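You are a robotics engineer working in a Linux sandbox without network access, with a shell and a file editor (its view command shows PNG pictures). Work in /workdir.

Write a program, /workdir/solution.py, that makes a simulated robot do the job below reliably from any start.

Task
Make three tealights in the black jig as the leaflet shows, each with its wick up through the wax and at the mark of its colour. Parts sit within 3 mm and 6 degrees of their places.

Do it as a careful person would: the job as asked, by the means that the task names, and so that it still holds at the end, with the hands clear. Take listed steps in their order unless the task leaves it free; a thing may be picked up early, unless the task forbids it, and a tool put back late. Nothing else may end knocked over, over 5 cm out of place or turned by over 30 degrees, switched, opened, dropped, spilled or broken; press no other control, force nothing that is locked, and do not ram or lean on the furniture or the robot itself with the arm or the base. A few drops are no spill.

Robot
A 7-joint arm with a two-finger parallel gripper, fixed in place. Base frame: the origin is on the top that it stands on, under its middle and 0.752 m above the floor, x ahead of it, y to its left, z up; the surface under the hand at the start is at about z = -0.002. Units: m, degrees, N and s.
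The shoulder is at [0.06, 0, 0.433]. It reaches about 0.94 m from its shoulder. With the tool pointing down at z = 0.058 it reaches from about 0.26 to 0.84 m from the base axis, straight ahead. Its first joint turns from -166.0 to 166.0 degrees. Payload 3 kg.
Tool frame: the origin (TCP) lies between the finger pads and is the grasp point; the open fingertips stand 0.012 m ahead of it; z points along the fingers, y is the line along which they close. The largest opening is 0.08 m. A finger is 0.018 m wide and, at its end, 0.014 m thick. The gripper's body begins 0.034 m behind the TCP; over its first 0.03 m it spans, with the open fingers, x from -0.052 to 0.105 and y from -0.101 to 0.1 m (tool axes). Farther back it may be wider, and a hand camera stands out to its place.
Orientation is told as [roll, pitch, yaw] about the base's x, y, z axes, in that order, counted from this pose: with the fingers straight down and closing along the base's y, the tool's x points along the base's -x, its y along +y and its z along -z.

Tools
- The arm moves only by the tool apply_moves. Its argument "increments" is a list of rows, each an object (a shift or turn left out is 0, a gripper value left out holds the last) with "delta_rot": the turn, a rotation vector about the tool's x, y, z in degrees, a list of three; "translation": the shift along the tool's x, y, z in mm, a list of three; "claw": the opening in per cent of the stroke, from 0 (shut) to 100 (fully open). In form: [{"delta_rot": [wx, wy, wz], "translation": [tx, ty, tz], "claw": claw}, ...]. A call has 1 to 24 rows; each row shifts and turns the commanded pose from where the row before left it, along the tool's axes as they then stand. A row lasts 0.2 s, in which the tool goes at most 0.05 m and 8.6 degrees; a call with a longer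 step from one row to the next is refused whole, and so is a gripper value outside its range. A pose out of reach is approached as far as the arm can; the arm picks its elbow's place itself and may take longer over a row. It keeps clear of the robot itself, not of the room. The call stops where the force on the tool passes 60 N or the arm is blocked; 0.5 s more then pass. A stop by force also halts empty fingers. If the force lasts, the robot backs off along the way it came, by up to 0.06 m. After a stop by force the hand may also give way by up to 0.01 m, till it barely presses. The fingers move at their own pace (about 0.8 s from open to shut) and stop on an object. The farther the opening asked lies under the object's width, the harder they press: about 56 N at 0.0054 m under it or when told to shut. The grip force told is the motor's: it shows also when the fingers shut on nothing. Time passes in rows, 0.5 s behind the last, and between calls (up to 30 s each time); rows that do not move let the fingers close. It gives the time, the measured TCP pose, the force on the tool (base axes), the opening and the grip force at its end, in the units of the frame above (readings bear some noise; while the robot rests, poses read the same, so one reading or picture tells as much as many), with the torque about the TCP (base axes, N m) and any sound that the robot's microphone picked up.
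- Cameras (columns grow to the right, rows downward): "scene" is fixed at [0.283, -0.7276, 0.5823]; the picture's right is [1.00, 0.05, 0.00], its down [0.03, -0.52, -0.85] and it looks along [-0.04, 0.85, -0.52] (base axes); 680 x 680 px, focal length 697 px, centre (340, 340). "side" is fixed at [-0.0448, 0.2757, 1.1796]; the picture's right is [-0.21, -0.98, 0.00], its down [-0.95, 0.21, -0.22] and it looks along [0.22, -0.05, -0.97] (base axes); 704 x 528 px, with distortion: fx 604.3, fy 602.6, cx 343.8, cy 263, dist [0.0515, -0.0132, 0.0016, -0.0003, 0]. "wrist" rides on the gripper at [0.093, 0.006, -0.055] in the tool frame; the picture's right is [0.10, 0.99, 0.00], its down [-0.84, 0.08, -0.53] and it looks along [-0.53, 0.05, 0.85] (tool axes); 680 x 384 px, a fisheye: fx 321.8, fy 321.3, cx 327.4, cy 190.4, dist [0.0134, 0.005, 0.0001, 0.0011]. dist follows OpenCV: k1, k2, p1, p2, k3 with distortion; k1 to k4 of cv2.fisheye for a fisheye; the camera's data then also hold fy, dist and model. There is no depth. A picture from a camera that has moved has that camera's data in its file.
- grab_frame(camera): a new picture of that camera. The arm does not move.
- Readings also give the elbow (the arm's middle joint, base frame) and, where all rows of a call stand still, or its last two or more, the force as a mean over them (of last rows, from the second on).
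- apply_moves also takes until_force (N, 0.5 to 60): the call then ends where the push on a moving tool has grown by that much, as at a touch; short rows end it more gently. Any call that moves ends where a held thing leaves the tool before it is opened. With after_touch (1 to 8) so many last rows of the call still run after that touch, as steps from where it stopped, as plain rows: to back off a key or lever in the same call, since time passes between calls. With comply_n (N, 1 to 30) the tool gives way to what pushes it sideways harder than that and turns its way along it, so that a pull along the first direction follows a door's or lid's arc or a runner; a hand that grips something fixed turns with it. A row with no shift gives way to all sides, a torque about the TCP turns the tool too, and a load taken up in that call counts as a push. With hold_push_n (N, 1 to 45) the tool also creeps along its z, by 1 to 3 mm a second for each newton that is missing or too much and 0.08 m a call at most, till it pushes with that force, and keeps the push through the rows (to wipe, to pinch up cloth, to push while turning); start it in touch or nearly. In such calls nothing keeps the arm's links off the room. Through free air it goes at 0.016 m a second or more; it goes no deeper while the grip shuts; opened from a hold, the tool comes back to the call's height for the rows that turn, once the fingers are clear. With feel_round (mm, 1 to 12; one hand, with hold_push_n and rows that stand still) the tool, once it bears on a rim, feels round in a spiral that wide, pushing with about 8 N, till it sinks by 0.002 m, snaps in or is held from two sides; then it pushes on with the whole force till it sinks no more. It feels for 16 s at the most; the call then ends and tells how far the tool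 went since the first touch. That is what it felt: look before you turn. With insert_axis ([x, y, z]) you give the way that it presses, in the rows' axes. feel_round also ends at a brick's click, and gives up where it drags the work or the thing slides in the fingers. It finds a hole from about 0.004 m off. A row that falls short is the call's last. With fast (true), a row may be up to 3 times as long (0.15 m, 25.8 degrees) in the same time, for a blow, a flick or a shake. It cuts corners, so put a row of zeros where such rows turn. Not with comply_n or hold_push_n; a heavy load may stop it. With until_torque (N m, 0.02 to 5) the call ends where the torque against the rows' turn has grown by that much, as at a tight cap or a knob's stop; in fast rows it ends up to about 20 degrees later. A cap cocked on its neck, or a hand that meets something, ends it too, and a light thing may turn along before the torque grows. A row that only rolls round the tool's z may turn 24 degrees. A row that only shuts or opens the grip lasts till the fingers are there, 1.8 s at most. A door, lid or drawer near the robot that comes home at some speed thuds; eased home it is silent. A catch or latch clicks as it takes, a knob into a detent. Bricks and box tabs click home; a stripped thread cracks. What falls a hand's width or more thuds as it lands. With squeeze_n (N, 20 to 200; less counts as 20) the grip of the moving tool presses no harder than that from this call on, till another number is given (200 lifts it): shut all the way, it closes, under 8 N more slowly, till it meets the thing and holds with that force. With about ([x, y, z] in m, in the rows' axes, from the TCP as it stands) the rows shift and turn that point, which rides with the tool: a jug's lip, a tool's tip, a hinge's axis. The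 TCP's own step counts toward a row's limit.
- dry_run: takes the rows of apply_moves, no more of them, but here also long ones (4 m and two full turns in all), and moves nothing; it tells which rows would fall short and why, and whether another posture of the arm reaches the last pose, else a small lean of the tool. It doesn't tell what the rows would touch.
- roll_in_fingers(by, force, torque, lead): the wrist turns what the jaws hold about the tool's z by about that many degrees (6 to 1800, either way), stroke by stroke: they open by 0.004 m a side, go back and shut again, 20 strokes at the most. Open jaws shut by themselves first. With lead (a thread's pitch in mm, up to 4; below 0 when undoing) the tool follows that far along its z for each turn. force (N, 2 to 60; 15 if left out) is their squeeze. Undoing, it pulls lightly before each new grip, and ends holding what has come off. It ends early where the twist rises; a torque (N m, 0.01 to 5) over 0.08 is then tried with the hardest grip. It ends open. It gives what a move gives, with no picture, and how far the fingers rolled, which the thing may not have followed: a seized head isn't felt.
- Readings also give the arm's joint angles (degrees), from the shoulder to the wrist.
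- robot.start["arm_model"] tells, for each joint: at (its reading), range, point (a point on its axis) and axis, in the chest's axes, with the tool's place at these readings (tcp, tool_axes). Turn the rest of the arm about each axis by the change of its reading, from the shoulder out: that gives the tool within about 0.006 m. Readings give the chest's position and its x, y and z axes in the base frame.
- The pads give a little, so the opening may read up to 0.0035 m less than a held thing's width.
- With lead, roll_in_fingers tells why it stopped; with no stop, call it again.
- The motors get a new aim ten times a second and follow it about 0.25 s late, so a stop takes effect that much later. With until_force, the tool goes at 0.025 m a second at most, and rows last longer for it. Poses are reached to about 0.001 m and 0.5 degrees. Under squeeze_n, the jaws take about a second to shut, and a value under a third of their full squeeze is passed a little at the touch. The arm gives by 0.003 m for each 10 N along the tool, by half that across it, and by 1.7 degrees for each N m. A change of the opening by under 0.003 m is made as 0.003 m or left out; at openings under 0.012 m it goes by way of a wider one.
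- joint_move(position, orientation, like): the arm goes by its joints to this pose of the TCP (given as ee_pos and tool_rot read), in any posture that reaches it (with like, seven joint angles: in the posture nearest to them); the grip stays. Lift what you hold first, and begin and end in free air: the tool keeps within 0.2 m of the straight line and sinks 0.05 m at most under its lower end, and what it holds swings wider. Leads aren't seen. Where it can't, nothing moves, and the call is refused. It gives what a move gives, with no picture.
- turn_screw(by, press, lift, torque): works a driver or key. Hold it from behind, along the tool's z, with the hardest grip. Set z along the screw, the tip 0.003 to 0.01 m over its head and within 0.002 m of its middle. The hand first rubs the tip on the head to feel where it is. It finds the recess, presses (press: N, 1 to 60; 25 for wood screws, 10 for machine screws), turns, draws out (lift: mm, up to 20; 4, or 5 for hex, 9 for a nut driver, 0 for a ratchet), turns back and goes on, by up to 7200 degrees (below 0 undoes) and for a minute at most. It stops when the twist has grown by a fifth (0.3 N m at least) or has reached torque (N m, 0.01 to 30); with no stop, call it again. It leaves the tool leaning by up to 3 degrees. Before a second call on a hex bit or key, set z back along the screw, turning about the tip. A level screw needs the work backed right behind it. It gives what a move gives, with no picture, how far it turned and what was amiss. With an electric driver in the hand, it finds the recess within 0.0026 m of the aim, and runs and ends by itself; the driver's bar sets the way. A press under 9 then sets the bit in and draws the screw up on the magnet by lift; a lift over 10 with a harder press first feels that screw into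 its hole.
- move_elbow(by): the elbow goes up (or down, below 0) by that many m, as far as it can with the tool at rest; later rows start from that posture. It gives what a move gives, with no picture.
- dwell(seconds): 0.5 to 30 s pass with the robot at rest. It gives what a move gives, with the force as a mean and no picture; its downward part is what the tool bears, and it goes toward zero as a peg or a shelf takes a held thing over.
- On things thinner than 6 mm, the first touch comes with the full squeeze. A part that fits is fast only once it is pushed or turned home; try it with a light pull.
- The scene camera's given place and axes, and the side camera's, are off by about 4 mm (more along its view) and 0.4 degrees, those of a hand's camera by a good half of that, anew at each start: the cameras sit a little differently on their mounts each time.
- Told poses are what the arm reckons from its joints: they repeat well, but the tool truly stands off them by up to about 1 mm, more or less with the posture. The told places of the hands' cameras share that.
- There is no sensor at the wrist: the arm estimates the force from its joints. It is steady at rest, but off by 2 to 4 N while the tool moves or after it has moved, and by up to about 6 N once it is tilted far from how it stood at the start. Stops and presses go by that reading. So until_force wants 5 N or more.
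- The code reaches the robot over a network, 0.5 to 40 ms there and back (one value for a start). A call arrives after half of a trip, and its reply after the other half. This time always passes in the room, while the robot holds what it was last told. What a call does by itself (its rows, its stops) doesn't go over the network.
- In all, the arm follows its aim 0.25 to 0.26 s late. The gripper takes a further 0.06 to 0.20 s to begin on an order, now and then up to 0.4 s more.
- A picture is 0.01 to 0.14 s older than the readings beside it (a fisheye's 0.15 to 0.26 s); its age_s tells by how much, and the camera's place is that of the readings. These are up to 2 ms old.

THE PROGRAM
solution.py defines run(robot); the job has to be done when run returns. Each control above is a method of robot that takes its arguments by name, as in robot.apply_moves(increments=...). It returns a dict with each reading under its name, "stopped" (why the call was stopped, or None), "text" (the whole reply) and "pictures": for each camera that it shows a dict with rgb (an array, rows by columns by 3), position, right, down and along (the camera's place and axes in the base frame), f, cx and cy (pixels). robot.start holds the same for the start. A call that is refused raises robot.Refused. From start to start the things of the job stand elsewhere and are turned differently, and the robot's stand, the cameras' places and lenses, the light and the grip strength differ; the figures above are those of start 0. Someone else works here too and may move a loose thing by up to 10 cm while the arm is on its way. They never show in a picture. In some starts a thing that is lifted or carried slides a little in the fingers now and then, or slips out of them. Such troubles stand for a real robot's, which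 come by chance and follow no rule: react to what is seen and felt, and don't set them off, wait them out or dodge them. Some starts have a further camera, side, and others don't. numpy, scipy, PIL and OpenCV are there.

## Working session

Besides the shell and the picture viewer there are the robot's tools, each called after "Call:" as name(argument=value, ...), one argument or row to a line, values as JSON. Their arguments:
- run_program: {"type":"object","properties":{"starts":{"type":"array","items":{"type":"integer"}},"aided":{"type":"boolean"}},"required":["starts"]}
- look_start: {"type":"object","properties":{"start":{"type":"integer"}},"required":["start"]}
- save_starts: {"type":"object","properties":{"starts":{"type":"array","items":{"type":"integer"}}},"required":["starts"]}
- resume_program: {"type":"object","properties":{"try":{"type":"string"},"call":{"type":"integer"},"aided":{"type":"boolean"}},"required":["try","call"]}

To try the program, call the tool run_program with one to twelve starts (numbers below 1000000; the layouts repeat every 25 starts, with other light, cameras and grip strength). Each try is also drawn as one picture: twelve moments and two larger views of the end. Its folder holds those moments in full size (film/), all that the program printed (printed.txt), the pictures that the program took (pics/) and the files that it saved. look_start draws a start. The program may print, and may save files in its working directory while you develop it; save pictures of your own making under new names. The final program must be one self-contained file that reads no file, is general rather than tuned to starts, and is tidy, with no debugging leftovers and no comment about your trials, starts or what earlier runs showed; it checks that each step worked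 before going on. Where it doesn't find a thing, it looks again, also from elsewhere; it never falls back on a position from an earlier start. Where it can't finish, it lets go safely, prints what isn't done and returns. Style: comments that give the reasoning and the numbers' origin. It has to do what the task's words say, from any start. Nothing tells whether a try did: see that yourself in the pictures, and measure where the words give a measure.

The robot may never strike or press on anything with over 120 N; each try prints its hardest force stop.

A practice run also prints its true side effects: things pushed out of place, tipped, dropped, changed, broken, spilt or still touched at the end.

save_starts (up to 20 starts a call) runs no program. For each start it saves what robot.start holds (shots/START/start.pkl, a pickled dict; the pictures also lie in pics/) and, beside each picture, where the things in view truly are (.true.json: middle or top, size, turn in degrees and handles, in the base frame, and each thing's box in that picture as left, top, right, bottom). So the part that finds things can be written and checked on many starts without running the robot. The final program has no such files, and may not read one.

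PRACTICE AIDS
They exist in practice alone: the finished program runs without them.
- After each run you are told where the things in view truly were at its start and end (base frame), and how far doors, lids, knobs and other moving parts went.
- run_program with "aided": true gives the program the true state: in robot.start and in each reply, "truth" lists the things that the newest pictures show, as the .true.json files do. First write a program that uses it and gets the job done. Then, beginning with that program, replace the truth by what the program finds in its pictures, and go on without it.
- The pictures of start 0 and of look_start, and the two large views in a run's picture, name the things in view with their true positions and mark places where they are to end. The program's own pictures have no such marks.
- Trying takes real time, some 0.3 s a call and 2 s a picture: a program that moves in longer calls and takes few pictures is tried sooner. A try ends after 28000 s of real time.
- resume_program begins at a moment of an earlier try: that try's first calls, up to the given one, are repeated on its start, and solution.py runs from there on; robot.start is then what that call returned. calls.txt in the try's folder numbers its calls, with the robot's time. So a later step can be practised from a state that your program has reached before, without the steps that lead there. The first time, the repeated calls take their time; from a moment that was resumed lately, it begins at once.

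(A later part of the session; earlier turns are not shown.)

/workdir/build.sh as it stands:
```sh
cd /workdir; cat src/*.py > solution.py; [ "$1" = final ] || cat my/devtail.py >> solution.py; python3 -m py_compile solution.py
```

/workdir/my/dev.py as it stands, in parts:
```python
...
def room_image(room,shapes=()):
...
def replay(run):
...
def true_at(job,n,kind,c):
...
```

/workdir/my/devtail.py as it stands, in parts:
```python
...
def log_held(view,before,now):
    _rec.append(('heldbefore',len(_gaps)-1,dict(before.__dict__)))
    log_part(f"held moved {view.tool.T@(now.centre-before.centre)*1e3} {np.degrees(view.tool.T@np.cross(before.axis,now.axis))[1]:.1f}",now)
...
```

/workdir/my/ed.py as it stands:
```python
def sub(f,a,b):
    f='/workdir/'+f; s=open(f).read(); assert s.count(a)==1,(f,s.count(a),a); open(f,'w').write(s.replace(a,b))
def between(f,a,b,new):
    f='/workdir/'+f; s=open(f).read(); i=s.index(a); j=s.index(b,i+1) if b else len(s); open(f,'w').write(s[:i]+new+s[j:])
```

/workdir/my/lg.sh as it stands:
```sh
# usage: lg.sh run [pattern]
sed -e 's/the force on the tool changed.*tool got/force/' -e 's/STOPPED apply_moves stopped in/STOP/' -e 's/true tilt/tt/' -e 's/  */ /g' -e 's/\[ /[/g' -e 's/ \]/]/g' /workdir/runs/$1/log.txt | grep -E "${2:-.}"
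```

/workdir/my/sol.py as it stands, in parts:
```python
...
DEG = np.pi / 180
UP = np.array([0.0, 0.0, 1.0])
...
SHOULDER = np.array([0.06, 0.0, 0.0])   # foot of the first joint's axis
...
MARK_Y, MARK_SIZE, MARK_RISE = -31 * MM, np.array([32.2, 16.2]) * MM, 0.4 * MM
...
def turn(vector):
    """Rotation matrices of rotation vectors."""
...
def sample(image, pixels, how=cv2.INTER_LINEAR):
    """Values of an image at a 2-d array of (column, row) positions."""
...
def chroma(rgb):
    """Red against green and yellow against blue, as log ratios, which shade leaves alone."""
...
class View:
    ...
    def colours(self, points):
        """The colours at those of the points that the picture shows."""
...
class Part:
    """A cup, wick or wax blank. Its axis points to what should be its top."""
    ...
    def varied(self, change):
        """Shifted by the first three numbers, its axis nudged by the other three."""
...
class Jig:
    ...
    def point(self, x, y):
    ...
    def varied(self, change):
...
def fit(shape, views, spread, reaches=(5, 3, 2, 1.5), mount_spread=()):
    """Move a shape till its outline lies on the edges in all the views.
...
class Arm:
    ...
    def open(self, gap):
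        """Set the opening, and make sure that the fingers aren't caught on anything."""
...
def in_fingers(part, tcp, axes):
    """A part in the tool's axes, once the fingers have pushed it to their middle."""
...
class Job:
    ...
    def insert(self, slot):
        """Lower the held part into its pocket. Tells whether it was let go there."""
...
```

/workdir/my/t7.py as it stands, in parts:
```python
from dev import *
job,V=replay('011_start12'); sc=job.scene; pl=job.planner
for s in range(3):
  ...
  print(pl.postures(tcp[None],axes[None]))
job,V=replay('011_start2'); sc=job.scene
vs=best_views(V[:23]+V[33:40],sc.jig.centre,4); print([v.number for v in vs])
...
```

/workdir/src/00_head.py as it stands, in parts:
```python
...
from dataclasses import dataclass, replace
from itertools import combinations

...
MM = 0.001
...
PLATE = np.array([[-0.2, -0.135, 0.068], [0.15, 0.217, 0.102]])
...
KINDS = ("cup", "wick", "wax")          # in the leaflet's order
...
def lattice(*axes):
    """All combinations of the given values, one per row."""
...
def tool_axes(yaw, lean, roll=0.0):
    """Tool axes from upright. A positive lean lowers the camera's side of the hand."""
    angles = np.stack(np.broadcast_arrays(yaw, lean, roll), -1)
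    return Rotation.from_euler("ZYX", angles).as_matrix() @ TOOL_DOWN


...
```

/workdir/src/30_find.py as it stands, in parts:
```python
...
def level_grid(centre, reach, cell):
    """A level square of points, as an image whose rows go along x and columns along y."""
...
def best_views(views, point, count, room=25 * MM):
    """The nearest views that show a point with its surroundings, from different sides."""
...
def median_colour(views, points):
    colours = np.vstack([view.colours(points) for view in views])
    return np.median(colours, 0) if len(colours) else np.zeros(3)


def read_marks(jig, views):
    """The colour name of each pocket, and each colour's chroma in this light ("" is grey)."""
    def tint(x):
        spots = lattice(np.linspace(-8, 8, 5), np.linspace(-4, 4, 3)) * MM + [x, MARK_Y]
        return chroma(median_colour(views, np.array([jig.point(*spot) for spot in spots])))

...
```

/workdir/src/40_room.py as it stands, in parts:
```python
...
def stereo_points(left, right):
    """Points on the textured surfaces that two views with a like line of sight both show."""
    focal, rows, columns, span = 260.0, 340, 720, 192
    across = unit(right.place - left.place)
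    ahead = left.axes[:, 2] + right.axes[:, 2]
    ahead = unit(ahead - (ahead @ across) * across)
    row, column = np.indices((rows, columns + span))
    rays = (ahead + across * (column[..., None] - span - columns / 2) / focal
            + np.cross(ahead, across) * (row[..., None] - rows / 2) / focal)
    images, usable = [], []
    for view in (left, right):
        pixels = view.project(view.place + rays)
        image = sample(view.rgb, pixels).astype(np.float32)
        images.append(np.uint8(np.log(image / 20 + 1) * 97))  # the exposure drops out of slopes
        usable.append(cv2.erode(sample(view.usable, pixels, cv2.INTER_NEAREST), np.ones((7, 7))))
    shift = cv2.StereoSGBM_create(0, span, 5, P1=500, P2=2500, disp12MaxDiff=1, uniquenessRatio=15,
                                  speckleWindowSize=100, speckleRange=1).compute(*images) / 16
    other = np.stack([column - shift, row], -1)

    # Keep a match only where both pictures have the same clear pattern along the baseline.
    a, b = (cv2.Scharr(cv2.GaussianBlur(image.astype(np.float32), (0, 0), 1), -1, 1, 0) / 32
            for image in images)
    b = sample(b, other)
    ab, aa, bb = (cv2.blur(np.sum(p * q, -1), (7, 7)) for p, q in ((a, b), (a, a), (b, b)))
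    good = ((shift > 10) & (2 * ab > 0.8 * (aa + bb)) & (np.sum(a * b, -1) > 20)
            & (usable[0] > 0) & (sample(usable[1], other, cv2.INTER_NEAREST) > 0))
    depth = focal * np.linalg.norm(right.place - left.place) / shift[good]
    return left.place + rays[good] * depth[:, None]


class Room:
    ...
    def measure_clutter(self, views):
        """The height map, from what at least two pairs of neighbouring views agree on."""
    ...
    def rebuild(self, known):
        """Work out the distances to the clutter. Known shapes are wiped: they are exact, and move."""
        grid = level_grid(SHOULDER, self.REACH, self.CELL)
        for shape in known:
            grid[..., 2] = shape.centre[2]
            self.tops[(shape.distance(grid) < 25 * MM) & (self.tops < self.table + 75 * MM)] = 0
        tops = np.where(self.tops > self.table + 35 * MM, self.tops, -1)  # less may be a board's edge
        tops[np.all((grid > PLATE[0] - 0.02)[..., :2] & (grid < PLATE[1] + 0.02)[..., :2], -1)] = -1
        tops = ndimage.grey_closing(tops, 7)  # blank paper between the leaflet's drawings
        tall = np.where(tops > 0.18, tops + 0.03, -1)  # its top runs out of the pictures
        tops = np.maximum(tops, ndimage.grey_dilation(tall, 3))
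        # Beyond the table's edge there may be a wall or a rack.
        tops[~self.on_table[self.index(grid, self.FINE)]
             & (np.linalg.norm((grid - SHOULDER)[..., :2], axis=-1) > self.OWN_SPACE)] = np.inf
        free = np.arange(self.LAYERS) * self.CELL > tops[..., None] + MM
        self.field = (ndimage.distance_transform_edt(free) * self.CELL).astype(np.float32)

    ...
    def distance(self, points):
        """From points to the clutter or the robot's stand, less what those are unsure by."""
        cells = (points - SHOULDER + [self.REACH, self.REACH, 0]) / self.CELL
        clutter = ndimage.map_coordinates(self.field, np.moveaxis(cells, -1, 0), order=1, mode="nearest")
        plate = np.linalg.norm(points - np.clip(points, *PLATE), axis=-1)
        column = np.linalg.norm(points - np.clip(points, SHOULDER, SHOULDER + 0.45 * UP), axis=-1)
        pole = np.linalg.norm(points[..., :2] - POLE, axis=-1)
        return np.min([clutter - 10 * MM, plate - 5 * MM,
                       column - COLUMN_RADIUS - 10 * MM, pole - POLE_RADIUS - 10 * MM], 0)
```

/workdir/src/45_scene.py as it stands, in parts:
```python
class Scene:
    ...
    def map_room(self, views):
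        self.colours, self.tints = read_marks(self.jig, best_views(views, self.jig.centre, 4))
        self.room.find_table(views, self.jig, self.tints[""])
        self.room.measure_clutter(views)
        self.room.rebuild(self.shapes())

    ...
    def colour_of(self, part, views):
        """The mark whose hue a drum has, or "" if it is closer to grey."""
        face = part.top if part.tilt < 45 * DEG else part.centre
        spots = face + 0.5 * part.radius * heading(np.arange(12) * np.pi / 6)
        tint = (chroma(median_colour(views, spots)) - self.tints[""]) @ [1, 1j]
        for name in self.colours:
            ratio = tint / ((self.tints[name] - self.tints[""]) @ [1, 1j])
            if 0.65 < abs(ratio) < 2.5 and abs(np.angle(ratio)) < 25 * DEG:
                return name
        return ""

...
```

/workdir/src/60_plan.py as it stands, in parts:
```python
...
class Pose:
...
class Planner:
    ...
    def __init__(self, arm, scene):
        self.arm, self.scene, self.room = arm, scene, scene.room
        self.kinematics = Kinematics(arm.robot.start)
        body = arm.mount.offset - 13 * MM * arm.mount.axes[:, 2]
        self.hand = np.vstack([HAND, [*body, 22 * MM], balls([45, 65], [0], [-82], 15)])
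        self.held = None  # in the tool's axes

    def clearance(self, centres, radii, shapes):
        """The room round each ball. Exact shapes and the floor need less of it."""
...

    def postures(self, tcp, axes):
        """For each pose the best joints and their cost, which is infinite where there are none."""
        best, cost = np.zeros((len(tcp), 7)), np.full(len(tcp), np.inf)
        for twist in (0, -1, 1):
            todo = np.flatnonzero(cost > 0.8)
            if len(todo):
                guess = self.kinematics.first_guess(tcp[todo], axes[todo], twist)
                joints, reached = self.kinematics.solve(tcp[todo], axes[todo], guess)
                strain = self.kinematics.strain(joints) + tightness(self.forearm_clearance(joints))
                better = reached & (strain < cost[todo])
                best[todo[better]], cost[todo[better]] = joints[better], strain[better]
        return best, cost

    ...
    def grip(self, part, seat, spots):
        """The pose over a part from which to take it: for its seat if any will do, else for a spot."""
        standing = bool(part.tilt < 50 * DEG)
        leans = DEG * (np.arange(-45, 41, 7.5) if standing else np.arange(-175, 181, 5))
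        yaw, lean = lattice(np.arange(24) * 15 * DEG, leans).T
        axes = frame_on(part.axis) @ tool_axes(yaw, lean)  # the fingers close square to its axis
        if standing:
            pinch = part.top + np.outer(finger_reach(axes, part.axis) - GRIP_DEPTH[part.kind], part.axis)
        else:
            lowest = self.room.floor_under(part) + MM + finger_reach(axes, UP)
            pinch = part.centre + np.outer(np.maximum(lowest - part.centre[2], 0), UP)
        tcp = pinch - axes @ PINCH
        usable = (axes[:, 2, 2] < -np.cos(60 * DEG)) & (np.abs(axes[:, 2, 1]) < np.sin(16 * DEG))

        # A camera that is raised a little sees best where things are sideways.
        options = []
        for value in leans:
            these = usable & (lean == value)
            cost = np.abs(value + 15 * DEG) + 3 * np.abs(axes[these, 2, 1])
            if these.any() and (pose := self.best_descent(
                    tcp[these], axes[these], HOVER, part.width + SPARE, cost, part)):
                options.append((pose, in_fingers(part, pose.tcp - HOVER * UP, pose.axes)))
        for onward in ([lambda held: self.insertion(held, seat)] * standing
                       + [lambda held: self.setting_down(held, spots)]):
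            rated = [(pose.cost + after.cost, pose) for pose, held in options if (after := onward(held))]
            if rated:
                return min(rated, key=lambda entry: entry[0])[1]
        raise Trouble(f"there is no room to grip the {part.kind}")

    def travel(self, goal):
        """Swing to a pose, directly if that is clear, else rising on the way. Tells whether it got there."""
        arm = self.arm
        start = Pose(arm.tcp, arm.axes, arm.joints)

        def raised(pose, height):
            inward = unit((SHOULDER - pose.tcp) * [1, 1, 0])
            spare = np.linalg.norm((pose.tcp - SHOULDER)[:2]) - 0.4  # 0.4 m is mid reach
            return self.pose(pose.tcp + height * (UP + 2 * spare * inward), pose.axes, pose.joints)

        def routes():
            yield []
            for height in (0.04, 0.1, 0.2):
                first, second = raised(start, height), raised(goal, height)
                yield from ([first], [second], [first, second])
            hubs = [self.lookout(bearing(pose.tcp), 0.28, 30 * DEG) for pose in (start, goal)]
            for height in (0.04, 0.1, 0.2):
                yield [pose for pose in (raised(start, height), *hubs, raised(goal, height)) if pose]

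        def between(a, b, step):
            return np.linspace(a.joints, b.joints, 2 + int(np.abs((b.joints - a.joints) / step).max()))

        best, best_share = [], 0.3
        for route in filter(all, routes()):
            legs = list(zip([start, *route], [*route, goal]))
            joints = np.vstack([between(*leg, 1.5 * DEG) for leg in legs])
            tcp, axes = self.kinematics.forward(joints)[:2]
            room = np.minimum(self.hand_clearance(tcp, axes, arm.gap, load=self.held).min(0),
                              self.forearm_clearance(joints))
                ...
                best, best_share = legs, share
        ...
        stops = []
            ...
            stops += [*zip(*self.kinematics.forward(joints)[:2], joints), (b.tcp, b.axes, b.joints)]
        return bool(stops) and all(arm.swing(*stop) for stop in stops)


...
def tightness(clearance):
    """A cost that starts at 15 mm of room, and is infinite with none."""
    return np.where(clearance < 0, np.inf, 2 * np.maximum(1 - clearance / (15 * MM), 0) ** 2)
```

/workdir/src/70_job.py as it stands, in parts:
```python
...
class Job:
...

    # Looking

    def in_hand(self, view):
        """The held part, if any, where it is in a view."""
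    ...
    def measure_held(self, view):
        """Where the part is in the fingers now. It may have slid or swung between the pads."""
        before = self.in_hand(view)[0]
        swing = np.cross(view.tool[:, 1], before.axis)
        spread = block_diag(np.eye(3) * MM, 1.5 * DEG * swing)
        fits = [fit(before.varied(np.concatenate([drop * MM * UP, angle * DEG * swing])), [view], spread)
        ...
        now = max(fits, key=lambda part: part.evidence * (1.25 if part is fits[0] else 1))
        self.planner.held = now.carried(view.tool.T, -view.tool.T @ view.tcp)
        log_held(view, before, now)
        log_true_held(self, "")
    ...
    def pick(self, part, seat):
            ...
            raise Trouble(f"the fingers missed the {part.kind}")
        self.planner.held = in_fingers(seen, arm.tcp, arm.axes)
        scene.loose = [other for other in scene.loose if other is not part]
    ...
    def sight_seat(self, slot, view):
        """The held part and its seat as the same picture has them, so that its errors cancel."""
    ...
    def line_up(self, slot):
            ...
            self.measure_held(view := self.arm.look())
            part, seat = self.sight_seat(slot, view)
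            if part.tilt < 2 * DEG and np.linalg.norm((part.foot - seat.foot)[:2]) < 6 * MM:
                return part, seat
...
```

View /workdir/my/a.png

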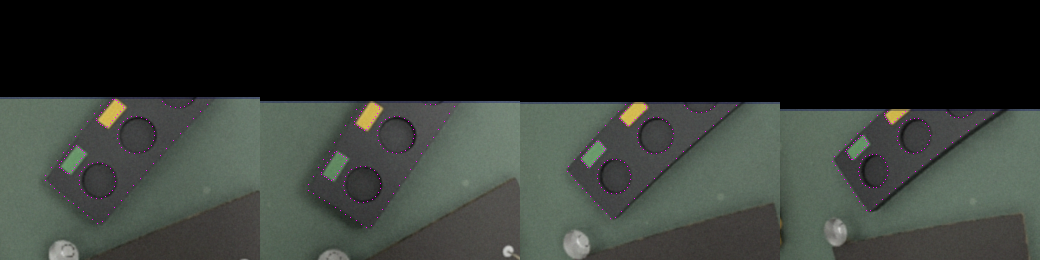

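```bash
cd /workdir && python3 - <<'E'
import sys; sys.path.insert(0,'my')
from ed import *
sub('src/30_find.py','''        return chroma(median_colour(views, np.array([jig.point(*spot) for spot in spots])))''','''        seen = best_views(views, jig.point(x, MARK_Y), 4)
        return chroma(median_colour(seen, np.array([jig.point(*spot) for spot in spots])))''')
sub('src/30_find.py','''np.vstack([view.colours(points) for view in views])
    return np.median(colours, 0) if len(colours) else np.zeros(3)''','''[colour for view in views for colour in view.colours(points)]
    return np.median(colours, 0) if colours else np.zeros(3)''')
sub('src/45_scene.py','read_marks(self.jig, best_views(views, self.jig.centre, 4))','read_marks(self.jig, views)')
sub('src/45_scene.py','0.65 < abs(ratio) < 2.5 and abs(np.angle(ratio)) < 25 * DEG','0.55 < abs(ratio) < 2.5 and abs(np.angle(ratio)) < 20 * DEG')
between('src/40_room.py','    # Keep a match only','    depth = focal','''    # Keep a match only where both pictures have the same clear pattern along the baseline.
    # An edge within 25 degrees of the baseline matches itself anywhere.
    smooth = [cv2.GaussianBlur(image.astype(np.float32), (0, 0), 1) for image in images]
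    a, b, c = (cv2.Scharr(smooth[k], -1, *order) / 32 for k, *order in ((0, 1, 0), (1, 1, 0), (0, 0, 1)))
    b = sample(b, other)
    ab, aa, bb, cc = (cv2.blur(np.sum(p * q, -1), (7, 7)) for p, q in ((a, b), (a, a), (b, b), (c, c)))
    good = ((shift > 10) & (2 * ab > 0.8 * (aa + bb)) & (np.sum(a * b, -1) > 20) & (aa > KK * cc)
            & (usable[0] > 0) & (sample(usable[1], other, cv2.INTER_NEAREST) > 0))
''')
E
cd my; cat > t8.py <<'E'
from dev import *
rows=[]
for run in ('011_start12','011_start2','010_start21'):
    job,V=replay(run); sc=job.scene; room=sc.room
    n=[r[1] for r in job.info['rec']][0]; vs=V[:23]+V[33:n+1]
    t=[t for tt in job.info['truths'][:30] for t in tt if t['name']=='tealight leaflet'][0]
    R=turn(t['yaw']*DEG*UP); ims=[]
    for KK in (0,.2,.6):
        sol.KK=KK; room.measure_clutter(vs)
        im=room_image(room); ys,xs=np.nonzero(room.on_table[::-1,::-1]); o=np.zeros((330,500,3),np.uint8); im=im[ys.min():ys.max(),xs.min():xs.max()][:330,:500]; o[:im.shape[0],:im.shape[1]]=im; ims.append(o)
        g=(level_grid(SHOULDER,room.REACH,room.CELL)-t['centre'])@R
        print(KK,[int(room.tops[(abs(g[...,0])<.19)&(abs(g[...,1]-y)<.005)].max()*100) for y in np.arange(-.15,.15,.01)])
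    rows.append(np.hstack(ims))
cv2.imwrite('a.png',cv2.resize(np.vstack(rows),None,fx=.8,fy=.8,interpolation=cv2.INTER_AREA))
E
python3 t8.py
```

```text
0 [5, 4, 5, 6, 8, 8, 9, 9, 13, 13, 18, 19, 18, 20, 20, 20, 22, 24, 25, 26, 26, 25, 0, 0, 0, 0, 0, 0, 0, 0]
0.2 [5, 4, 4, 4, 3, 8, 9, 9, 10, 13, 14, 13, 14, 18, 18, 20, 22, 24, 25, 26, 26, 25, 0, 0, 0, 0, 0, 0, 0, 0]
0.6 [4, 4, 4, 4, 2, 8, 8, 9, 10, 13, 14, 13, 14, 18, 18, 20, 21, 24, 25, 26, 26, 25, 0, 0, 0, 0, 0, 0, 0, 0]
0 [1, 2, 2, 2, 2, 4, 6, 8, 9, 12, 13, 13, 15, 16, 18, 19, 20, 22, 24, 26, 26, 26, 26, 2, 2, 2, 0, 0, 0, 0]
0.2 [1, 2, 2, 2, 2, 2, 6, 8, 9, 10, 13, 13, 15, 16, 17, 19, 20, 22, 24, 26, 26, 26, 1, 2, 2, 2, 0, 0, 0, 0]
0.6 [1, 1, 2, 2, 1, 2, 5, 8, 9, 9, 13, 13, 15, 16, 17, 19, 20, 22, 23, 26, 26, 25, 0, 2, 2, 2, 0, 0, 0, 0]
0 [4, 3, 2, 1, 2, 9, 8, 9, 10, 13, 13, 15, 17, 18, 19, 20, 22, 23, 26, 26, 26, 26, 25, 25, 0, 0, 1, 0, 0, 0]
0.2 [3, 3, 2, 1, 2, 6, 8, 9, 10, 13, 13, 13, 17, 18, 19, 20, 22, 23, 26, 26, 26, 26, 25, 0, 0, 0, 1, 0, 0, 0]
0.6 [3, 3, 2, 1, 1, 2, 7, 9, 10, 13, 13, 13, 15, 18, 19, 20, 22, 23, 26, 26, 26, 25, 25, 0, 0, 0, 1, 0, 0, 0]
```

View /workdir/my/a.png

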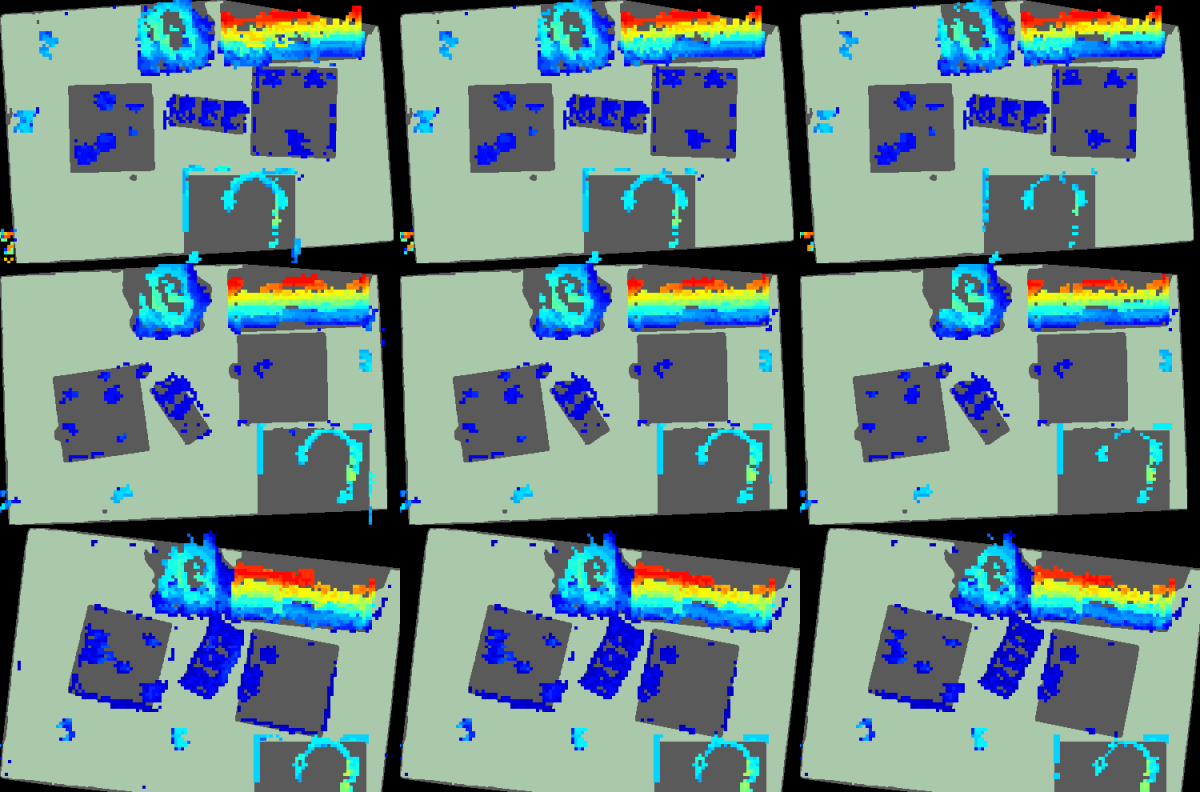

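```bash
cd /workdir && python3 - <<'E'
import sys; sys.path.insert(0,'my')
from ed import *
sub('src/40_room.py','(aa > KK * cc)','(3 * aa > cc)')
sub('src/40_room.py','within 25 degrees of the baseline','within 30 degrees of the baseline')
between('src/40_room.py','        tops = np.where(self.tops > self.table + 35','        tops = ndimage.grey_closing','''        # Low readings may be errors at a board's edge, so they count only beside higher ones.
        solid = (self.tops > self.table + 35 * MM) & (ndimage.grey_dilation(self.tops, 5) > self.table + 65 * MM)
        solid &= ~np.all((grid > PLATE[0] - 0.02)[..., :2] & (grid < PLATE[1] + 0.02)[..., :2], -1)
        labels, count = ndimage.label(solid, np.ones((3, 3)))
        peaks = ndimage.maximum(self.tops, labels, np.arange(count + 1))
        slim = np.bincount(labels.ravel()) < 60  # a slim thing is taken to be as high all over
        tops = np.where(solid, np.where(slim[labels], peaks[labels], self.tops), -1)
''')
sub('src/40_room.py','''        return np.min([clutter - 10 * MM, plate''','''        clutter = np.maximum(clutter - 10 * MM, (clutter - 4 * MM) / 5)  # 4 mm will do in need
        return np.min([clutter, plate''')
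sub('src/60_plan.py','2 * np.maximum(1 - clearance / (15 * MM), 0) ** 2)','6 / (np.clip(clearance / MM, 0, 15) + 1) - 6 / 16)')
sub('src/00_head.py',"A positive lean lowers the camera's","A positive lean raises the camera's")
sub('src/60_plan.py','np.abs(value + 15 * DEG)','np.abs(value - 5 * DEG)')
sub('src/60_plan.py','''        self.held = None  # in the tool's axes
''','''        self.held = None  # in the tool's axes
        self.refused = np.zeros((0, 7))  # postures that the robot found no way to
''')
sub('src/60_plan.py','''                better = reached &''','''                strain += self.doubt(joints)
                better = reached &''')
sub('src/60_plan.py','''    def postures(self''','''    def doubt(self, joints):
        """A cost for postures like those that were refused."""
        return 2 * np.sum(np.abs(joints[:, None] - self.refused).max(2) < 25 * DEG, 1)

    def postures(self''')
between('src/60_plan.py','    def travel(self, goal)','        def raised','''    def travel(self, goal):
        """Swing to a pose, by another way if the robot refuses one. Tells whether it got there."""
        for skip in range(4):
            if (stops := self.route(goal, 3 * skip)) and all(self.arm.swing(*stop) for stop in stops):
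                return True
        self.refused = np.vstack([self.refused, goal.joints])
        return False

    def route(self, goal, skip):
        """The stops on the way to a pose: direct if that is clear, else rising. Skips the plainest ways."""
        arm = self.arm
        start = Pose(arm.tcp, arm.axes, arm.joints)

''')
sub('src/60_plan.py','filter(all, routes())','filter(all, islice(routes(), skip, None))')
sub('src/60_plan.py','        return bool(stops) and all(arm.swing(*stop) for stop in stops)','        return stops')
sub('src/00_head.py','import combinations','import combinations, islice')
between('src/70_job.py','        before = self.in_hand(view)[0]','        self.planner.held = now','''        before = self.in_hand(view)[0]
        now = refit_held(before, view)
''')
sub('src/70_job.py','''Where the part is in the fingers now. It may have slid or swung between the pads.''','''Note where the part is in the fingers now.''')
open('src/30_find.py','a').write('''def refit_held(part, view):
    """A held part as one picture shows it. It may have slid or swung between the pads."""
    x, y, z = view.tool.T
    swing = np.cross(y, part.axis)
    steady = fit(part, [view], block_diag(np.eye(3) * MM, 1.5 * DEG * swing))
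    slid = max((fit(part.varied(np.concatenate([(across * x + along * z) * MM, angle * DEG * swing])), [view],
                    block_diag([3 * MM * x, MM * y, 3 * MM * z], 5 * DEG * swing), (9, 6, 4, 2.5, 1.5))
                for across, along, angle in lattice([-5, 0, 5], [-1, 3, 7], [-12, 0, 12])),
               key=lambda fitted: fitted.evidence)
    return slid if slid.match > max(0.4, steady.match + 0.1) and slid.evidence > steady.evidence else steady


''')
E
cd my; cat > t9.py <<'E'
from dev import *
np.set_printoptions(precision=1); rng=np.random.default_rng(0); S={k:[] for k in KINDS}; P={k:[] for k in KINDS}; T=0
for run in sys.argv[1:]:
    job,V=replay(run); sc=job.scene
    for tag,n,d in job.info['rec']:
        if tag=='heldbefore':
            p=Part(**d); v=V[n]; t=true_at(job,n,p.kind,p.centre)
            if not t: continue
            t0=time.time(); q=refit_held(p,v); T=time.time()-t0
            e=v.tool.T@(q.centre-t['centre'])*1e3; S[p.kind].append([*e,q.tilt/DEG-t['tilt'],q.match*10])
            mv=v.tool.T@(q.centre-p.centre)*1e3
            if np.linalg.norm(e)>2.8 or np.linalg.norm(mv)>2.5: print(run,n,p.kind,'moved',mv,'err',e,f'tilt {q.tilt/DEG:.1f}',t['tilt'],round(q.match,2))
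            x,y,z=v.tool.T
            q2=refit_held(q.varied(np.r_[x*rng.uniform(-6,6)*MM-z*rng.uniform(0,7)*MM,np.cross(y,q.axis)*rng.uniform(-12,12)*DEG]),v)
            P[p.kind].append(np.linalg.norm((q2.foot-q.foot)[:2])*1e3)
for k in KINDS: print(k,len(S[k]),np.mean(S[k],0),np.std(S[k],0),np.percentile(P[k],[50,80,90,95,100]),T)
E
python3 t9.py 011_start2 011_start10 011_start12 011_start16 010_start3 009_start21
```

```text
011_start2 73 cup moved [0.3 0.1 3.5] err [ 1.3  0.1 -0.3] tilt 0.3 0 0.68
011_start10 47 cup moved [-6.8  0.1  0.9] err [-0.1 -0.5 -1.1] tilt 22.2 22 0.63
011_start10 48 cup moved [-6.   0.7  2. ] err [ 0.5  0.5 -0.8] tilt 4.2 4 0.85
011_start10 49 cup moved [-5.1  0.9  2.7] err [ 1.5  0.4 -0.8] tilt 2.7 3 0.83
011_start10 51 cup moved [-5.3  1.   2.7] err [ 0.4  0.3 -0.4] tilt 2.4 3 0.82
011_start10 52 cup moved [-5.2  1.2  3. ] err [ 0.3  1.2 -0.5] tilt 1.3 2 0.8
011_start10 54 cup moved [-5.3  1.   2.7] err [-0.1  1.1  0.2] tilt 2.0 3 0.77
011_start10 55 cup moved [-4.9  1.   2.9] err [-0.3  0.1 -1.1] tilt 1.4 2 0.78
011_start10 57 cup moved [-4.   0.6  1.9] err [ 0.5  0.9 -0.5] tilt 1.4 2 0.8
011_start10 110 wick moved [-3.1  0.1  3.3] err [-3.3  1.   2. ] tilt 0.6 0 0.57
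010_start3 47 cup moved [ 2.6  0.9 -3.1] err [ 1.   0.4 -0.3] tilt 0.4 0 0.71
010_start3 50 cup moved [ 3.  -0.1  3.6] err [ 0.6  0.2 -0.1] tilt 0.2 0 0.69
009_start21 99 wick moved [-4.8 -0.   7.1] err [-4.9 -0.1  4.3] tilt 100.0 99 0.82
cup 54 [-0.1  0.2 -0.1  0.1  7. ] [0.7 0.4 0.6 0.4 1. ] [0.3 0.9 1.3 1.7 3.6] 0.39999914169311523
wick 36 [-0.4  0.2  0.   0.2  7.3] [1.1 0.5 1.  0.4 1.1] [1.5 3.6 4.5 5.5 7.3] 0.39999914169311523
wax 23 [-0.5  0.3  0.   0.2  8. ] [0.6 0.5 0.5 0.4 0.4] [0.2 0.4 1.1 1.6 2.1] 0.39999914169311523
```

```bash
cd /workdir && python3 - <<'E'
import sys; sys.path.insert(0,'my')
from ed import *
between('src/30_find.py','    steady = fit(part',None,'''    steady = fit(part, [view], block_diag(np.eye(3) * MM, 1.5 * DEG * swing))
    slid = [fit(part.varied(np.concatenate([(across * x + along * z) * MM, angle * DEG * swing])), [view],
                block_diag([3 * MM * x, MM * y, 3 * MM * z], 5 * DEG * swing), (9, 6, 4, 2.5, 1.5))
            for across, along, angle in lattice([-5, 0, 5], [-1, 3, 7], [-12, 0, 12])]
    # A slide has to fit clearly better, the more so the farther it is.
    return max([steady, *slid], key=lambda fitted: fitted.match - 0.08 * (fitted is not steady)
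               - 0.01 * np.linalg.norm(fitted.centre - part.centre) / MM)


''')
sub('src/70_job.py','''        log_held(view, before, now)''','''        self.slid |= np.linalg.norm(now.foot - before.foot) > 3 * MM
        log_held(view, before, now)''')
sub('src/70_job.py','''        self.planner.held = in_fingers(seen, arm.tcp, arm.axes)''','''        self.planner.held, self.slid = in_fingers(seen, arm.tcp, arm.axes), False''')
sub('src/70_job.py','''
    # Looking
''','''        self.slid = False              # whether the held part has moved in the fingers

    # Looking
''')
sub('src/70_job.py','''            part, seat = self.sight_seat(slot, view)
            if part.tilt''','''            if self.slid and planner.held.kind == "wick":
                return None  # it is too slender for one picture to tell how far off it is now
            part, seat = self.sight_seat(slot, view)
            if part.tilt''')
E
sh build.sh; cd my; python3 t9.py 011_start2 011_start10 011_start16 010_start3 009_start21 | grep -v 'start10 .. cup'; cd ..; for s in 2 10 12 16; do sh my/lg.sh 011_start$s 'check' | sed -e 's/\] [a-z]* *\(cup\|wick\|wax\) \[[^]]*\] tilt/] \1 tilt/' ; done > my/checks.txt; python3 - <<'E'
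import re,numpy as np
np.set_printoptions(precision=2,suppress=True)
S={}
for l in open('/workdir/my/checks.txt'):
    m=re.search(r'off \[(.*?)\] (\w+) tilt (\S+) m(\S+)',l); o=np.array(m[1].split(),float)
    S.setdefault(m[2],[]).append([np.hypot(*o[:2]),o[2],float(m[3]),float(m[4])])
for k,v in S.items(): print(k,len(v)); print(np.percentile(v,[0,10,50,90,100],axis=0).T)
E
```

```text
011_start2 73 cup moved [0.3 0.1 3.5] err [ 1.3  0.1 -0.3] tilt 0.3 0 0.68
011_start10 110 wick moved [-3.1  0.1  3.3] err [-3.3  1.   2. ] tilt 0.6 0 0.57
010_start3 47 cup moved [ 2.6  0.9 -3.1] err [ 1.   0.4 -0.3] tilt 0.4 0 0.71
010_start3 50 cup moved [ 2.9 -0.1  3.7] err [ 0.5  0.2 -0. ] tilt 0.1 0 0.69
010_start3 62 cup moved [ 2.5 -0.6 -0.9] err [-0.9  0.3  1.2] tilt 8.1 5 0.65
009_start21 99 wick moved [-0.3  0.2  2.8] err [-0.4  0.1 -0. ] tilt 99.1 99 0.8
cup 48 [ 0.   0.2 -0.2  0.2  7.1] [0.8 0.4 0.7 0.6 1. ] [0.4 1.  1.3 1.6 1.8] 0.37196922302246094
wick 30 [-0.3  0.2 -0.1  0.2  7.2] [0.8 0.5 0.8 0.3 1.2] [2.5 4.1 5.4 5.7 7.3] 0.37196922302246094
wax 23 [-0.6  0.3  0.   0.2  8. ] [0.6 0.5 0.5 0.4 0.4] [0.2 0.3 0.4 0.4 3.5] 0.37196922302246094
cup 38
[[ 0.    0.13  0.31  0.58  3.14]
 [-0.9  -0.8   0.3   1.    7.3 ]
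 [ 0.1   0.1   0.3   1.89  3.  ]
 [ 0.1   0.74  0.85  0.89  0.9 ]]
wick 24
[[ 0.1   0.32  0.8   1.58  1.63]
 [-0.3   0.46  1.15  1.5   1.7 ]
 [ 0.2   0.33  0.75  1.74  2.3 ]
 [ 0.44  0.51  0.69  0.84  0.88]]
wax 12
[[0.22 0.32 0.65 1.05 1.1 ]
 [0.6  0.6  0.7  1.08 2.7 ]
 [0.1  0.1  0.65 1.08 2.7 ]
 [0.65 0.66 0.77 0.81 0.82]]
```

Call:
run_program(
  starts=[2,12,6,20,0,5],
  aided=true,
)

```text
start 2: the program ran to its end; ended at 574 s after 437 calls; force stops 0; side effects: none; picture: runs/012_start2/film.png
truly, at the start (base frame, m): wicking jig middle [0.199, 0.465, 0.009], turned 34.0 degrees; steel candle cup middle [0.324, 0.21, 0.018], turned 26.0 degrees; waxed wick middle [0.109, 0.65, 0.026], turned -88.0 degrees; red wax blank middle [0.241, 0.683, 0.017], turned -45.0 degrees; steel candle cup middle [0.13, 0.817, 0.018], turned -86.0 degrees; waxed wick middle [0.243, 0.807, 0.026], turned -69.0 degrees; yellow wax blank middle [0.317, 0.287, 0.014], turned -7.0 degrees; steel candle cup middle [0.319, 0.581, 0.008], turned 96.0 degrees; waxed wick middle [0.304, 0.698, 0.026], turned 73.0 degrees; green wax blank middle [0.147, 0.269, 0.012], turned 94.0 degrees; tealight leaflet middle [0.551, 0.098, 0.129], turned -88.0 degrees; yellow t-shirt middle [0.536, 0.499, 0.042], its own corners (two of the hem, then the upper outer ends) [[0.437, 0.537, -0.002], [0.469, 0.52, -0.002], [0.441, 0.455, 0.027], [0.442, 0.469, 0.001]], the middle of its top edge [0.595, 0.48, 0.075], 12% lying open; wax blank board middle [0.298, 0.147, 0.002], turned -88.0 degrees
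truly, at the end (base frame, m): wicking jig middle [0.2, 0.465, 0.009], turned 34.0 degrees; steel candle cup middle [0.14, 0.435, 0.022], turned 162.0 degrees; waxed wick middle [0.251, 0.509, 0.031], turned -88.0 degrees; red wax blank middle [0.141, 0.435, 0.023], turned -45.0 degrees; steel candle cup middle [0.251, 0.509, 0.022], turned 94.0 degrees; waxed wick middle [0.141, 0.435, 0.031], turned -155.0 degrees; yellow wax blank middle [0.195, 0.471, 0.023], turned 19.0 degrees; steel candle cup middle [0.195, 0.472, 0.022], turned 20.0 degrees; waxed wick middle [0.194, 0.471, 0.031], turned -29.0 degrees; green wax blank middle [0.251, 0.509, 0.023], turned 139.0 degrees; wax blank board middle [0.298, 0.147, 0.002], turned -88.0 degrees
All three tealights are made.

start 12: the program ran to its end; ended at 881 s after 600 calls; force stops 0; side effects: none; picture: runs/012_start12/film.png
truly, at the start (base frame, m): wicking jig middle [0.321, 0.148, 0.011], turned 82.0 degrees; steel candle cup middle [0.194, 0.529, 0.022], turned 101.0 degrees; waxed wick middle [0.124, 0.382, 0.019], turned -112.0 degrees; red wax blank middle [0.433, -0.184, 0.021], turned -41.0 degrees; steel candle cup middle [0.234, 0.467, 0.022], turned -174.0 degrees; waxed wick middle [0.269, 0.386, 0.03], turned 55.0 degrees; yellow wax blank middle [0.249, -0.128, 0.021], turned 16.0 degrees; steel candle cup middle [0.363, 0.469, 0.022], turned -43.0 degrees; waxed wick middle [0.341, 0.374, 0.03], turned -83.0 degrees; green wax blank middle [0.443, -0.054, 0.021], turned -106.0 degrees; cup and wick board middle [0.281, 0.45, 0.004], turned -89.0 degrees; yellow t-shirt middle [0.563, 0.256, 0.044], its own corners (two of the hem, then the upper outer ends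) [[0.463, 0.291, 0.0], [0.495, 0.275, 0.0], [0.469, 0.21, 0.029], [0.469, 0.224, 0.002]], the middle of its top edge [0.623, 0.238, 0.077], 12% lying open; mould half middle [0.533, 0.643, 0.045], turned -109.0 degrees; mould half middle [0.301, 0.712, 0.045], turned -102.0 degrees
truly, at the end (base frame, m): wicking jig middle [0.321, 0.148, 0.011], turned 82.0 degrees; steel candle cup middle [0.304, 0.077, 0.026], turned -124.0 degrees; waxed wick middle [0.323, 0.221, 0.036], turned -21.0 degrees; red wax blank middle [0.304, 0.077, 0.027], turned 155.0 degrees; steel candle cup middle [0.323, 0.22, 0.026], turned -131.0 degrees; waxed wick middle [0.304, 0.077, 0.036], turned 26.0 degrees; yellow wax blank middle [0.313, 0.148, 0.027], turned 46.0 degrees; steel candle cup middle [0.313, 0.148, 0.026], turned 122.0 degrees; green wax blank middle [0.323, 0.22, 0.027], turned 14.0 degrees; yellow t-shirt middle [0.563, 0.256, 0.044], its own corners (two of the hem, then the upper outer ends) [[0.463, 0.291, 0.0], [0.495, 0.275, 0.0], [0.469, 0.21, 0.029], [0.469, 0.224, 0.002]], the middle of its top edge [0.623, 0.238, 0.077], 12% lying open
Pocket 2: the cup has been moved.
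All three tealights are made.

start 6: the program ran to its end; ended at 1231 s after 801 calls; force stops 0; side effects: none; picture: runs/012_start6/film.png
truly, at the start (base frame, m): wicking jig middle [0.291, 0.458, 0.007], turned -26.0 degrees; steel candle cup middle [0.211, 0.781, 0.018], turned 21.0 degrees; waxed wick middle [0.189, 0.677, 0.025], turned 41.0 degrees; red wax blank middle [0.28, 0.301, 0.016], turned -78.0 degrees; steel candle cup middle [0.32, 0.627, 0.018], turned 132.0 degrees; waxed wick middle [0.29, 0.742, 0.025], turned 131.0 degrees; yellow wax blank middle [0.367, 0.111, 0.016], turned -95.0 degrees; steel candle cup middle [0.456, 0.593, 0.014], turned 157.0 degrees; waxed wick middle [0.381, 0.639, 0.025], turned 16.0 degrees; green wax blank middle [0.213, 0.143, 0.016], turned 47.0 degrees; wax blank board middle [0.291, 0.193, 0.001], turned -101.0 degrees; tealight leaflet middle [0.552, 0.09, 0.128], turned -95.0 degrees; yellow t-shirt middle [0.589, 0.49, 0.041], its own corners (two of the hem, then the upper outer ends) [[0.496, 0.54, -0.003], [0.525, 0.519, -0.003], [0.489, 0.459, 0.026], [0.492, 0.472, -0.001]], the middle of its top edge [0.646, 0.463, 0.074], 12% lying open
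truly, at the end (base frame, m): wicking jig middle [0.327, 0.412, 0.007], turned -27.0 degrees; steel candle cup middle [0.33, 0.419, 0.021], turned -173.0 degrees; waxed wick middle [0.33, 0.419, 0.03], turned 70.0 degrees; red wax blank middle [0.28, 0.301, 0.016], turned -78.0 degrees; steel candle cup middle [0.271, 0.449, 0.021], turned -93.0 degrees; waxed wick middle [0.271, 0.45, 0.03], turned -67.0 degrees; yellow wax blank middle [0.367, 0.111, 0.016], turned -95.0 degrees; steel candle cup middle [0.39, 0.389, 0.021], turned 80.0 degrees; waxed wick middle [0.389, 0.39, 0.03], turned -160.0 degrees; green wax blank middle [0.213, 0.143, 0.016], turned 47.0 degrees; mould half middle [0.03, 0.695, 0.044], turned -102.0 degrees; cup and wick board middle [0.323, 0.74, 0.001], turned -91.0 degrees
Pocket 1: no red wax was found.
Pocket 1: no red wax was found.
Pocket 1: no red wax was found.
CRASH ^^^^
  File "solution.py", line 1714, in call
    if _S['calls']>800: raise RuntimeError('dev abort calls')
                        ^^^^^^^^^^^^^^^^^^^^^^^^^^^^^^^^^^^^^
RuntimeError: dev abort calls

start 20: the program ran to its end; ended at 251 s after 186 calls; force stops 0; side effects: none; picture: runs/012_start20/film.png
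truly, at the start (base frame, m): wicking jig middle [0.299, 0.349, 0.002], turned 3.0 degrees; steel candle cup middle [0.215, 0.019, 0.012], turned 99.0 degrees; waxed wick middle [0.101, 0.548, 0.009], turned -40.0 degrees; red wax blank middle [0.352, 0.774, 0.011], turned 98.0 degrees; steel candle cup middle [0.34, 0.573, 0.002], turned -167.0 degrees; waxed wick middle [0.23, 0.767, 0.02], turned 125.0 degrees; yellow wax blank middle [0.171, 0.718, 0.011], turned 56.0 degrees; steel candle cup middle [0.361, 0.135, 0.012], turned -160.0 degrees; waxed wick middle [0.283, 0.706, 0.02], turned -69.0 degrees; green wax blank middle [0.211, 0.197, 0.011], turned 69.0 degrees
truly, at the end (base frame, m): wicking jig middle [0.299, 0.349, 0.002], turned 3.0 degrees; steel candle cup middle [0.242, 0.455, 0.002], turned 142.0 degrees; waxed wick middle [0.101, 0.548, 0.009], turned -40.0 degrees; red wax blank middle [0.352, 0.774, 0.011], turned 98.0 degrees; steel candle cup middle [0.34, 0.573, 0.002], turned -167.0 degrees; waxed wick middle [0.23, 0.767, 0.02], turned 125.0 degrees; yellow wax blank middle [0.171, 0.718, 0.011], turned 56.0 degrees; steel candle cup middle [0.361, 0.135, 0.012], turned -160.0 degrees; waxed wick middle [0.283, 0.706, 0.02], turned -69.0 degrees; green wax blank middle [0.211, 0.197, 0.011], turned 69.0 degrees; cup and wick board middle [0.218, 0.72, -0.004], turned -108.0 degrees; yellow t-shirt middle [0.519, 0.465, 0.036], its own corners (two of the hem, then the upper outer ends) [[0.42, 0.503, -0.008], [0.452, 0.486, -0.008], [0.423, 0.422, 0.021], [0.424, 0.435, -0.006]], the middle of its top edge [0.578, 0.445, 0.069], 12% lying open; mould half middle [0.456, 0.639, 0.043], turned -46.0 degrees; wax blank board middle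 [0.262, 0.106, -0.004], turned -88.0 degrees
Pocket 1: the cup has been moved.
Pocket 1: the cup has been moved.
Pocket 1: the cup has been moved.
Pocket 1: the cup has been moved.
CRASH nce(slot)
    ~~~~~~~~~~~~^^^^^^
  File "solution.py", line 1724, in _a
    if _tries[k]>5: raise RuntimeError('dev abort')
                    ^^^^^^^^^^^^^^^^^^^^^^^^^^^^^^^
RuntimeError: dev abort

start 0: the program ran to its end; ended at 611 s after 445 calls; force stops 0; side effects: none; picture: runs/012_start0/film.png
truly, at the start (base frame, m): wicking jig middle [0.264, 0.207, 0.011], turned 163.0 degrees; steel candle cup middle [0.251, 0.623, 0.021], turned 148.0 degrees; waxed wick middle [0.133, 0.401, 0.019], turned 68.0 degrees; red wax blank middle [0.391, 0.435, 0.019], turned -86.0 degrees; steel candle cup middle [0.437, -0.058, 0.021], turned -163.0 degrees; waxed wick middle [0.296, 0.585, 0.029], turned 73.0 degrees; yellow wax blank middle [0.225, -0.101, 0.019], turned -10.0 degrees; steel candle cup middle [0.323, -0.194, 0.021], turned 44.0 degrees; waxed wick middle [0.382, 0.487, 0.029], turned -120.0 degrees; green wax blank middle [0.391, 0.652, 0.019], turned -132.0 degrees; tealight leaflet middle [0.581, -0.1, 0.13], turned -87.0 degrees; wax blank board middle [0.312, -0.077, 0.003], turned -84.0 degrees
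truly, at the end (base frame, m): wicking jig middle [0.264, 0.207, 0.011], turned 163.0 degrees; steel candle cup middle [0.333, 0.177, 0.026], turned 90.0 degrees; waxed wick middle [0.19, 0.221, 0.037], turned 38.0 degrees; red wax blank middle [0.332, 0.178, 0.027], turned 124.0 degrees; steel candle cup middle [0.189, 0.221, 0.026], turned 16.0 degrees; waxed wick middle [0.261, 0.198, 0.037], turned -123.0 degrees; yellow wax blank middle [0.261, 0.198, 0.027], turned 80.0 degrees; steel candle cup middle [0.261, 0.199, 0.026], turned 149.0 degrees; waxed wick middle [0.333, 0.177, 0.037], turned 151.0 degrees; green wax blank middle [0.19, 0.221, 0.027], turned 33.0 degrees; yellow t-shirt middle [0.57, 0.302, 0.043], its own corners (two of the hem, then the upper outer ends) [[0.472, 0.341, -0.001], [0.503, 0.324, -0.001], [0.474, 0.26, 0.028], [0.475, 0.274, 0.001]], the middle of its top edge [0.629, 0.282, 0.076], 12% lying open; cup and wick board middle [0.314, 0.537, 0.003], turned -86.0 degrees
All three tealights are made.

start 5: the program ran to its end; ended at 571 s after 441 calls; force stops 0; side effects: none; picture: runs/012_start5/film.png
truly, at the start (base frame, m): wicking jig middle [0.325, 0.226, 0.01], turned 154.0 degrees; steel candle cup middle [0.106, 0.547, 0.009], turned -35.0 degrees; waxed wick middle [0.159, 0.479, 0.028], turned 35.0 degrees; red wax blank middle [0.226, 0.053, 0.019], turned -116.0 degrees; steel candle cup middle [0.389, 0.635, 0.02], turned -93.0 degrees; waxed wick middle [0.32, 0.534, 0.028], turned -82.0 degrees; yellow wax blank middle [0.27, -0.08, 0.019], turned 48.0 degrees; steel candle cup middle [0.403, 0.008, 0.02], turned -66.0 degrees; waxed wick middle [0.391, 0.475, 0.028], turned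 -127.0 degrees; green wax blank middle [0.249, 0.67, 0.019], turned -141.0 degrees; yellow t-shirt middle [0.558, 0.356, 0.043], its own corners (two of the hem, then the upper outer ends) [[0.457, 0.39, -0.001], [0.49, 0.375, -0.001], [0.465, 0.308, 0.028], [0.465, 0.322, 0.002]], the middle of its top edge [0.618, 0.34, 0.076], 12% lying open; cup and wick board middle [0.273, 0.577, 0.003], turned -90.0 degrees
truly, at the end (base frame, m): wicking jig middle [0.325, 0.226, 0.01], turned 154.0 degrees; steel candle cup middle [0.381, 0.191, 0.023], turned -72.0 degrees; waxed wick middle [0.381, 0.191, 0.032], turned -142.0 degrees; red wax blank middle [0.381, 0.19, 0.024], turned -163.0 degrees; steel candle cup middle [0.262, 0.248, 0.023], turned -65.0 degrees; waxed wick middle [0.262, 0.247, 0.032], turned 66.0 degrees; yellow wax blank middle [0.322, 0.22, 0.024], turned 108.0 degrees; steel candle cup middle [0.322, 0.22, 0.023], turned 114.0 degrees; waxed wick middle [0.322, 0.22, 0.032], turned 99.0 degrees; green wax blank middle [0.262, 0.247, 0.024], turned 69.0 degrees; yellow t-shirt middle [0.558, 0.356, 0.043], its own corners (two of the hem, then the upper outer ends) [[0.457, 0.39, -0.001], [0.49, 0.375, -0.001], [0.465, 0.308, 0.028], [0.465, 0.322, 0.002]], the middle of its top edge [0.618, 0.34, 0.076], 12% lying open; tealight leaflet middle [0.585, 0.001, 0.13], turned -85.0 degrees; wax blank board middle [0.287, -0.015, 0.003], turned -85.0 degrees
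All three tealights are made.
```

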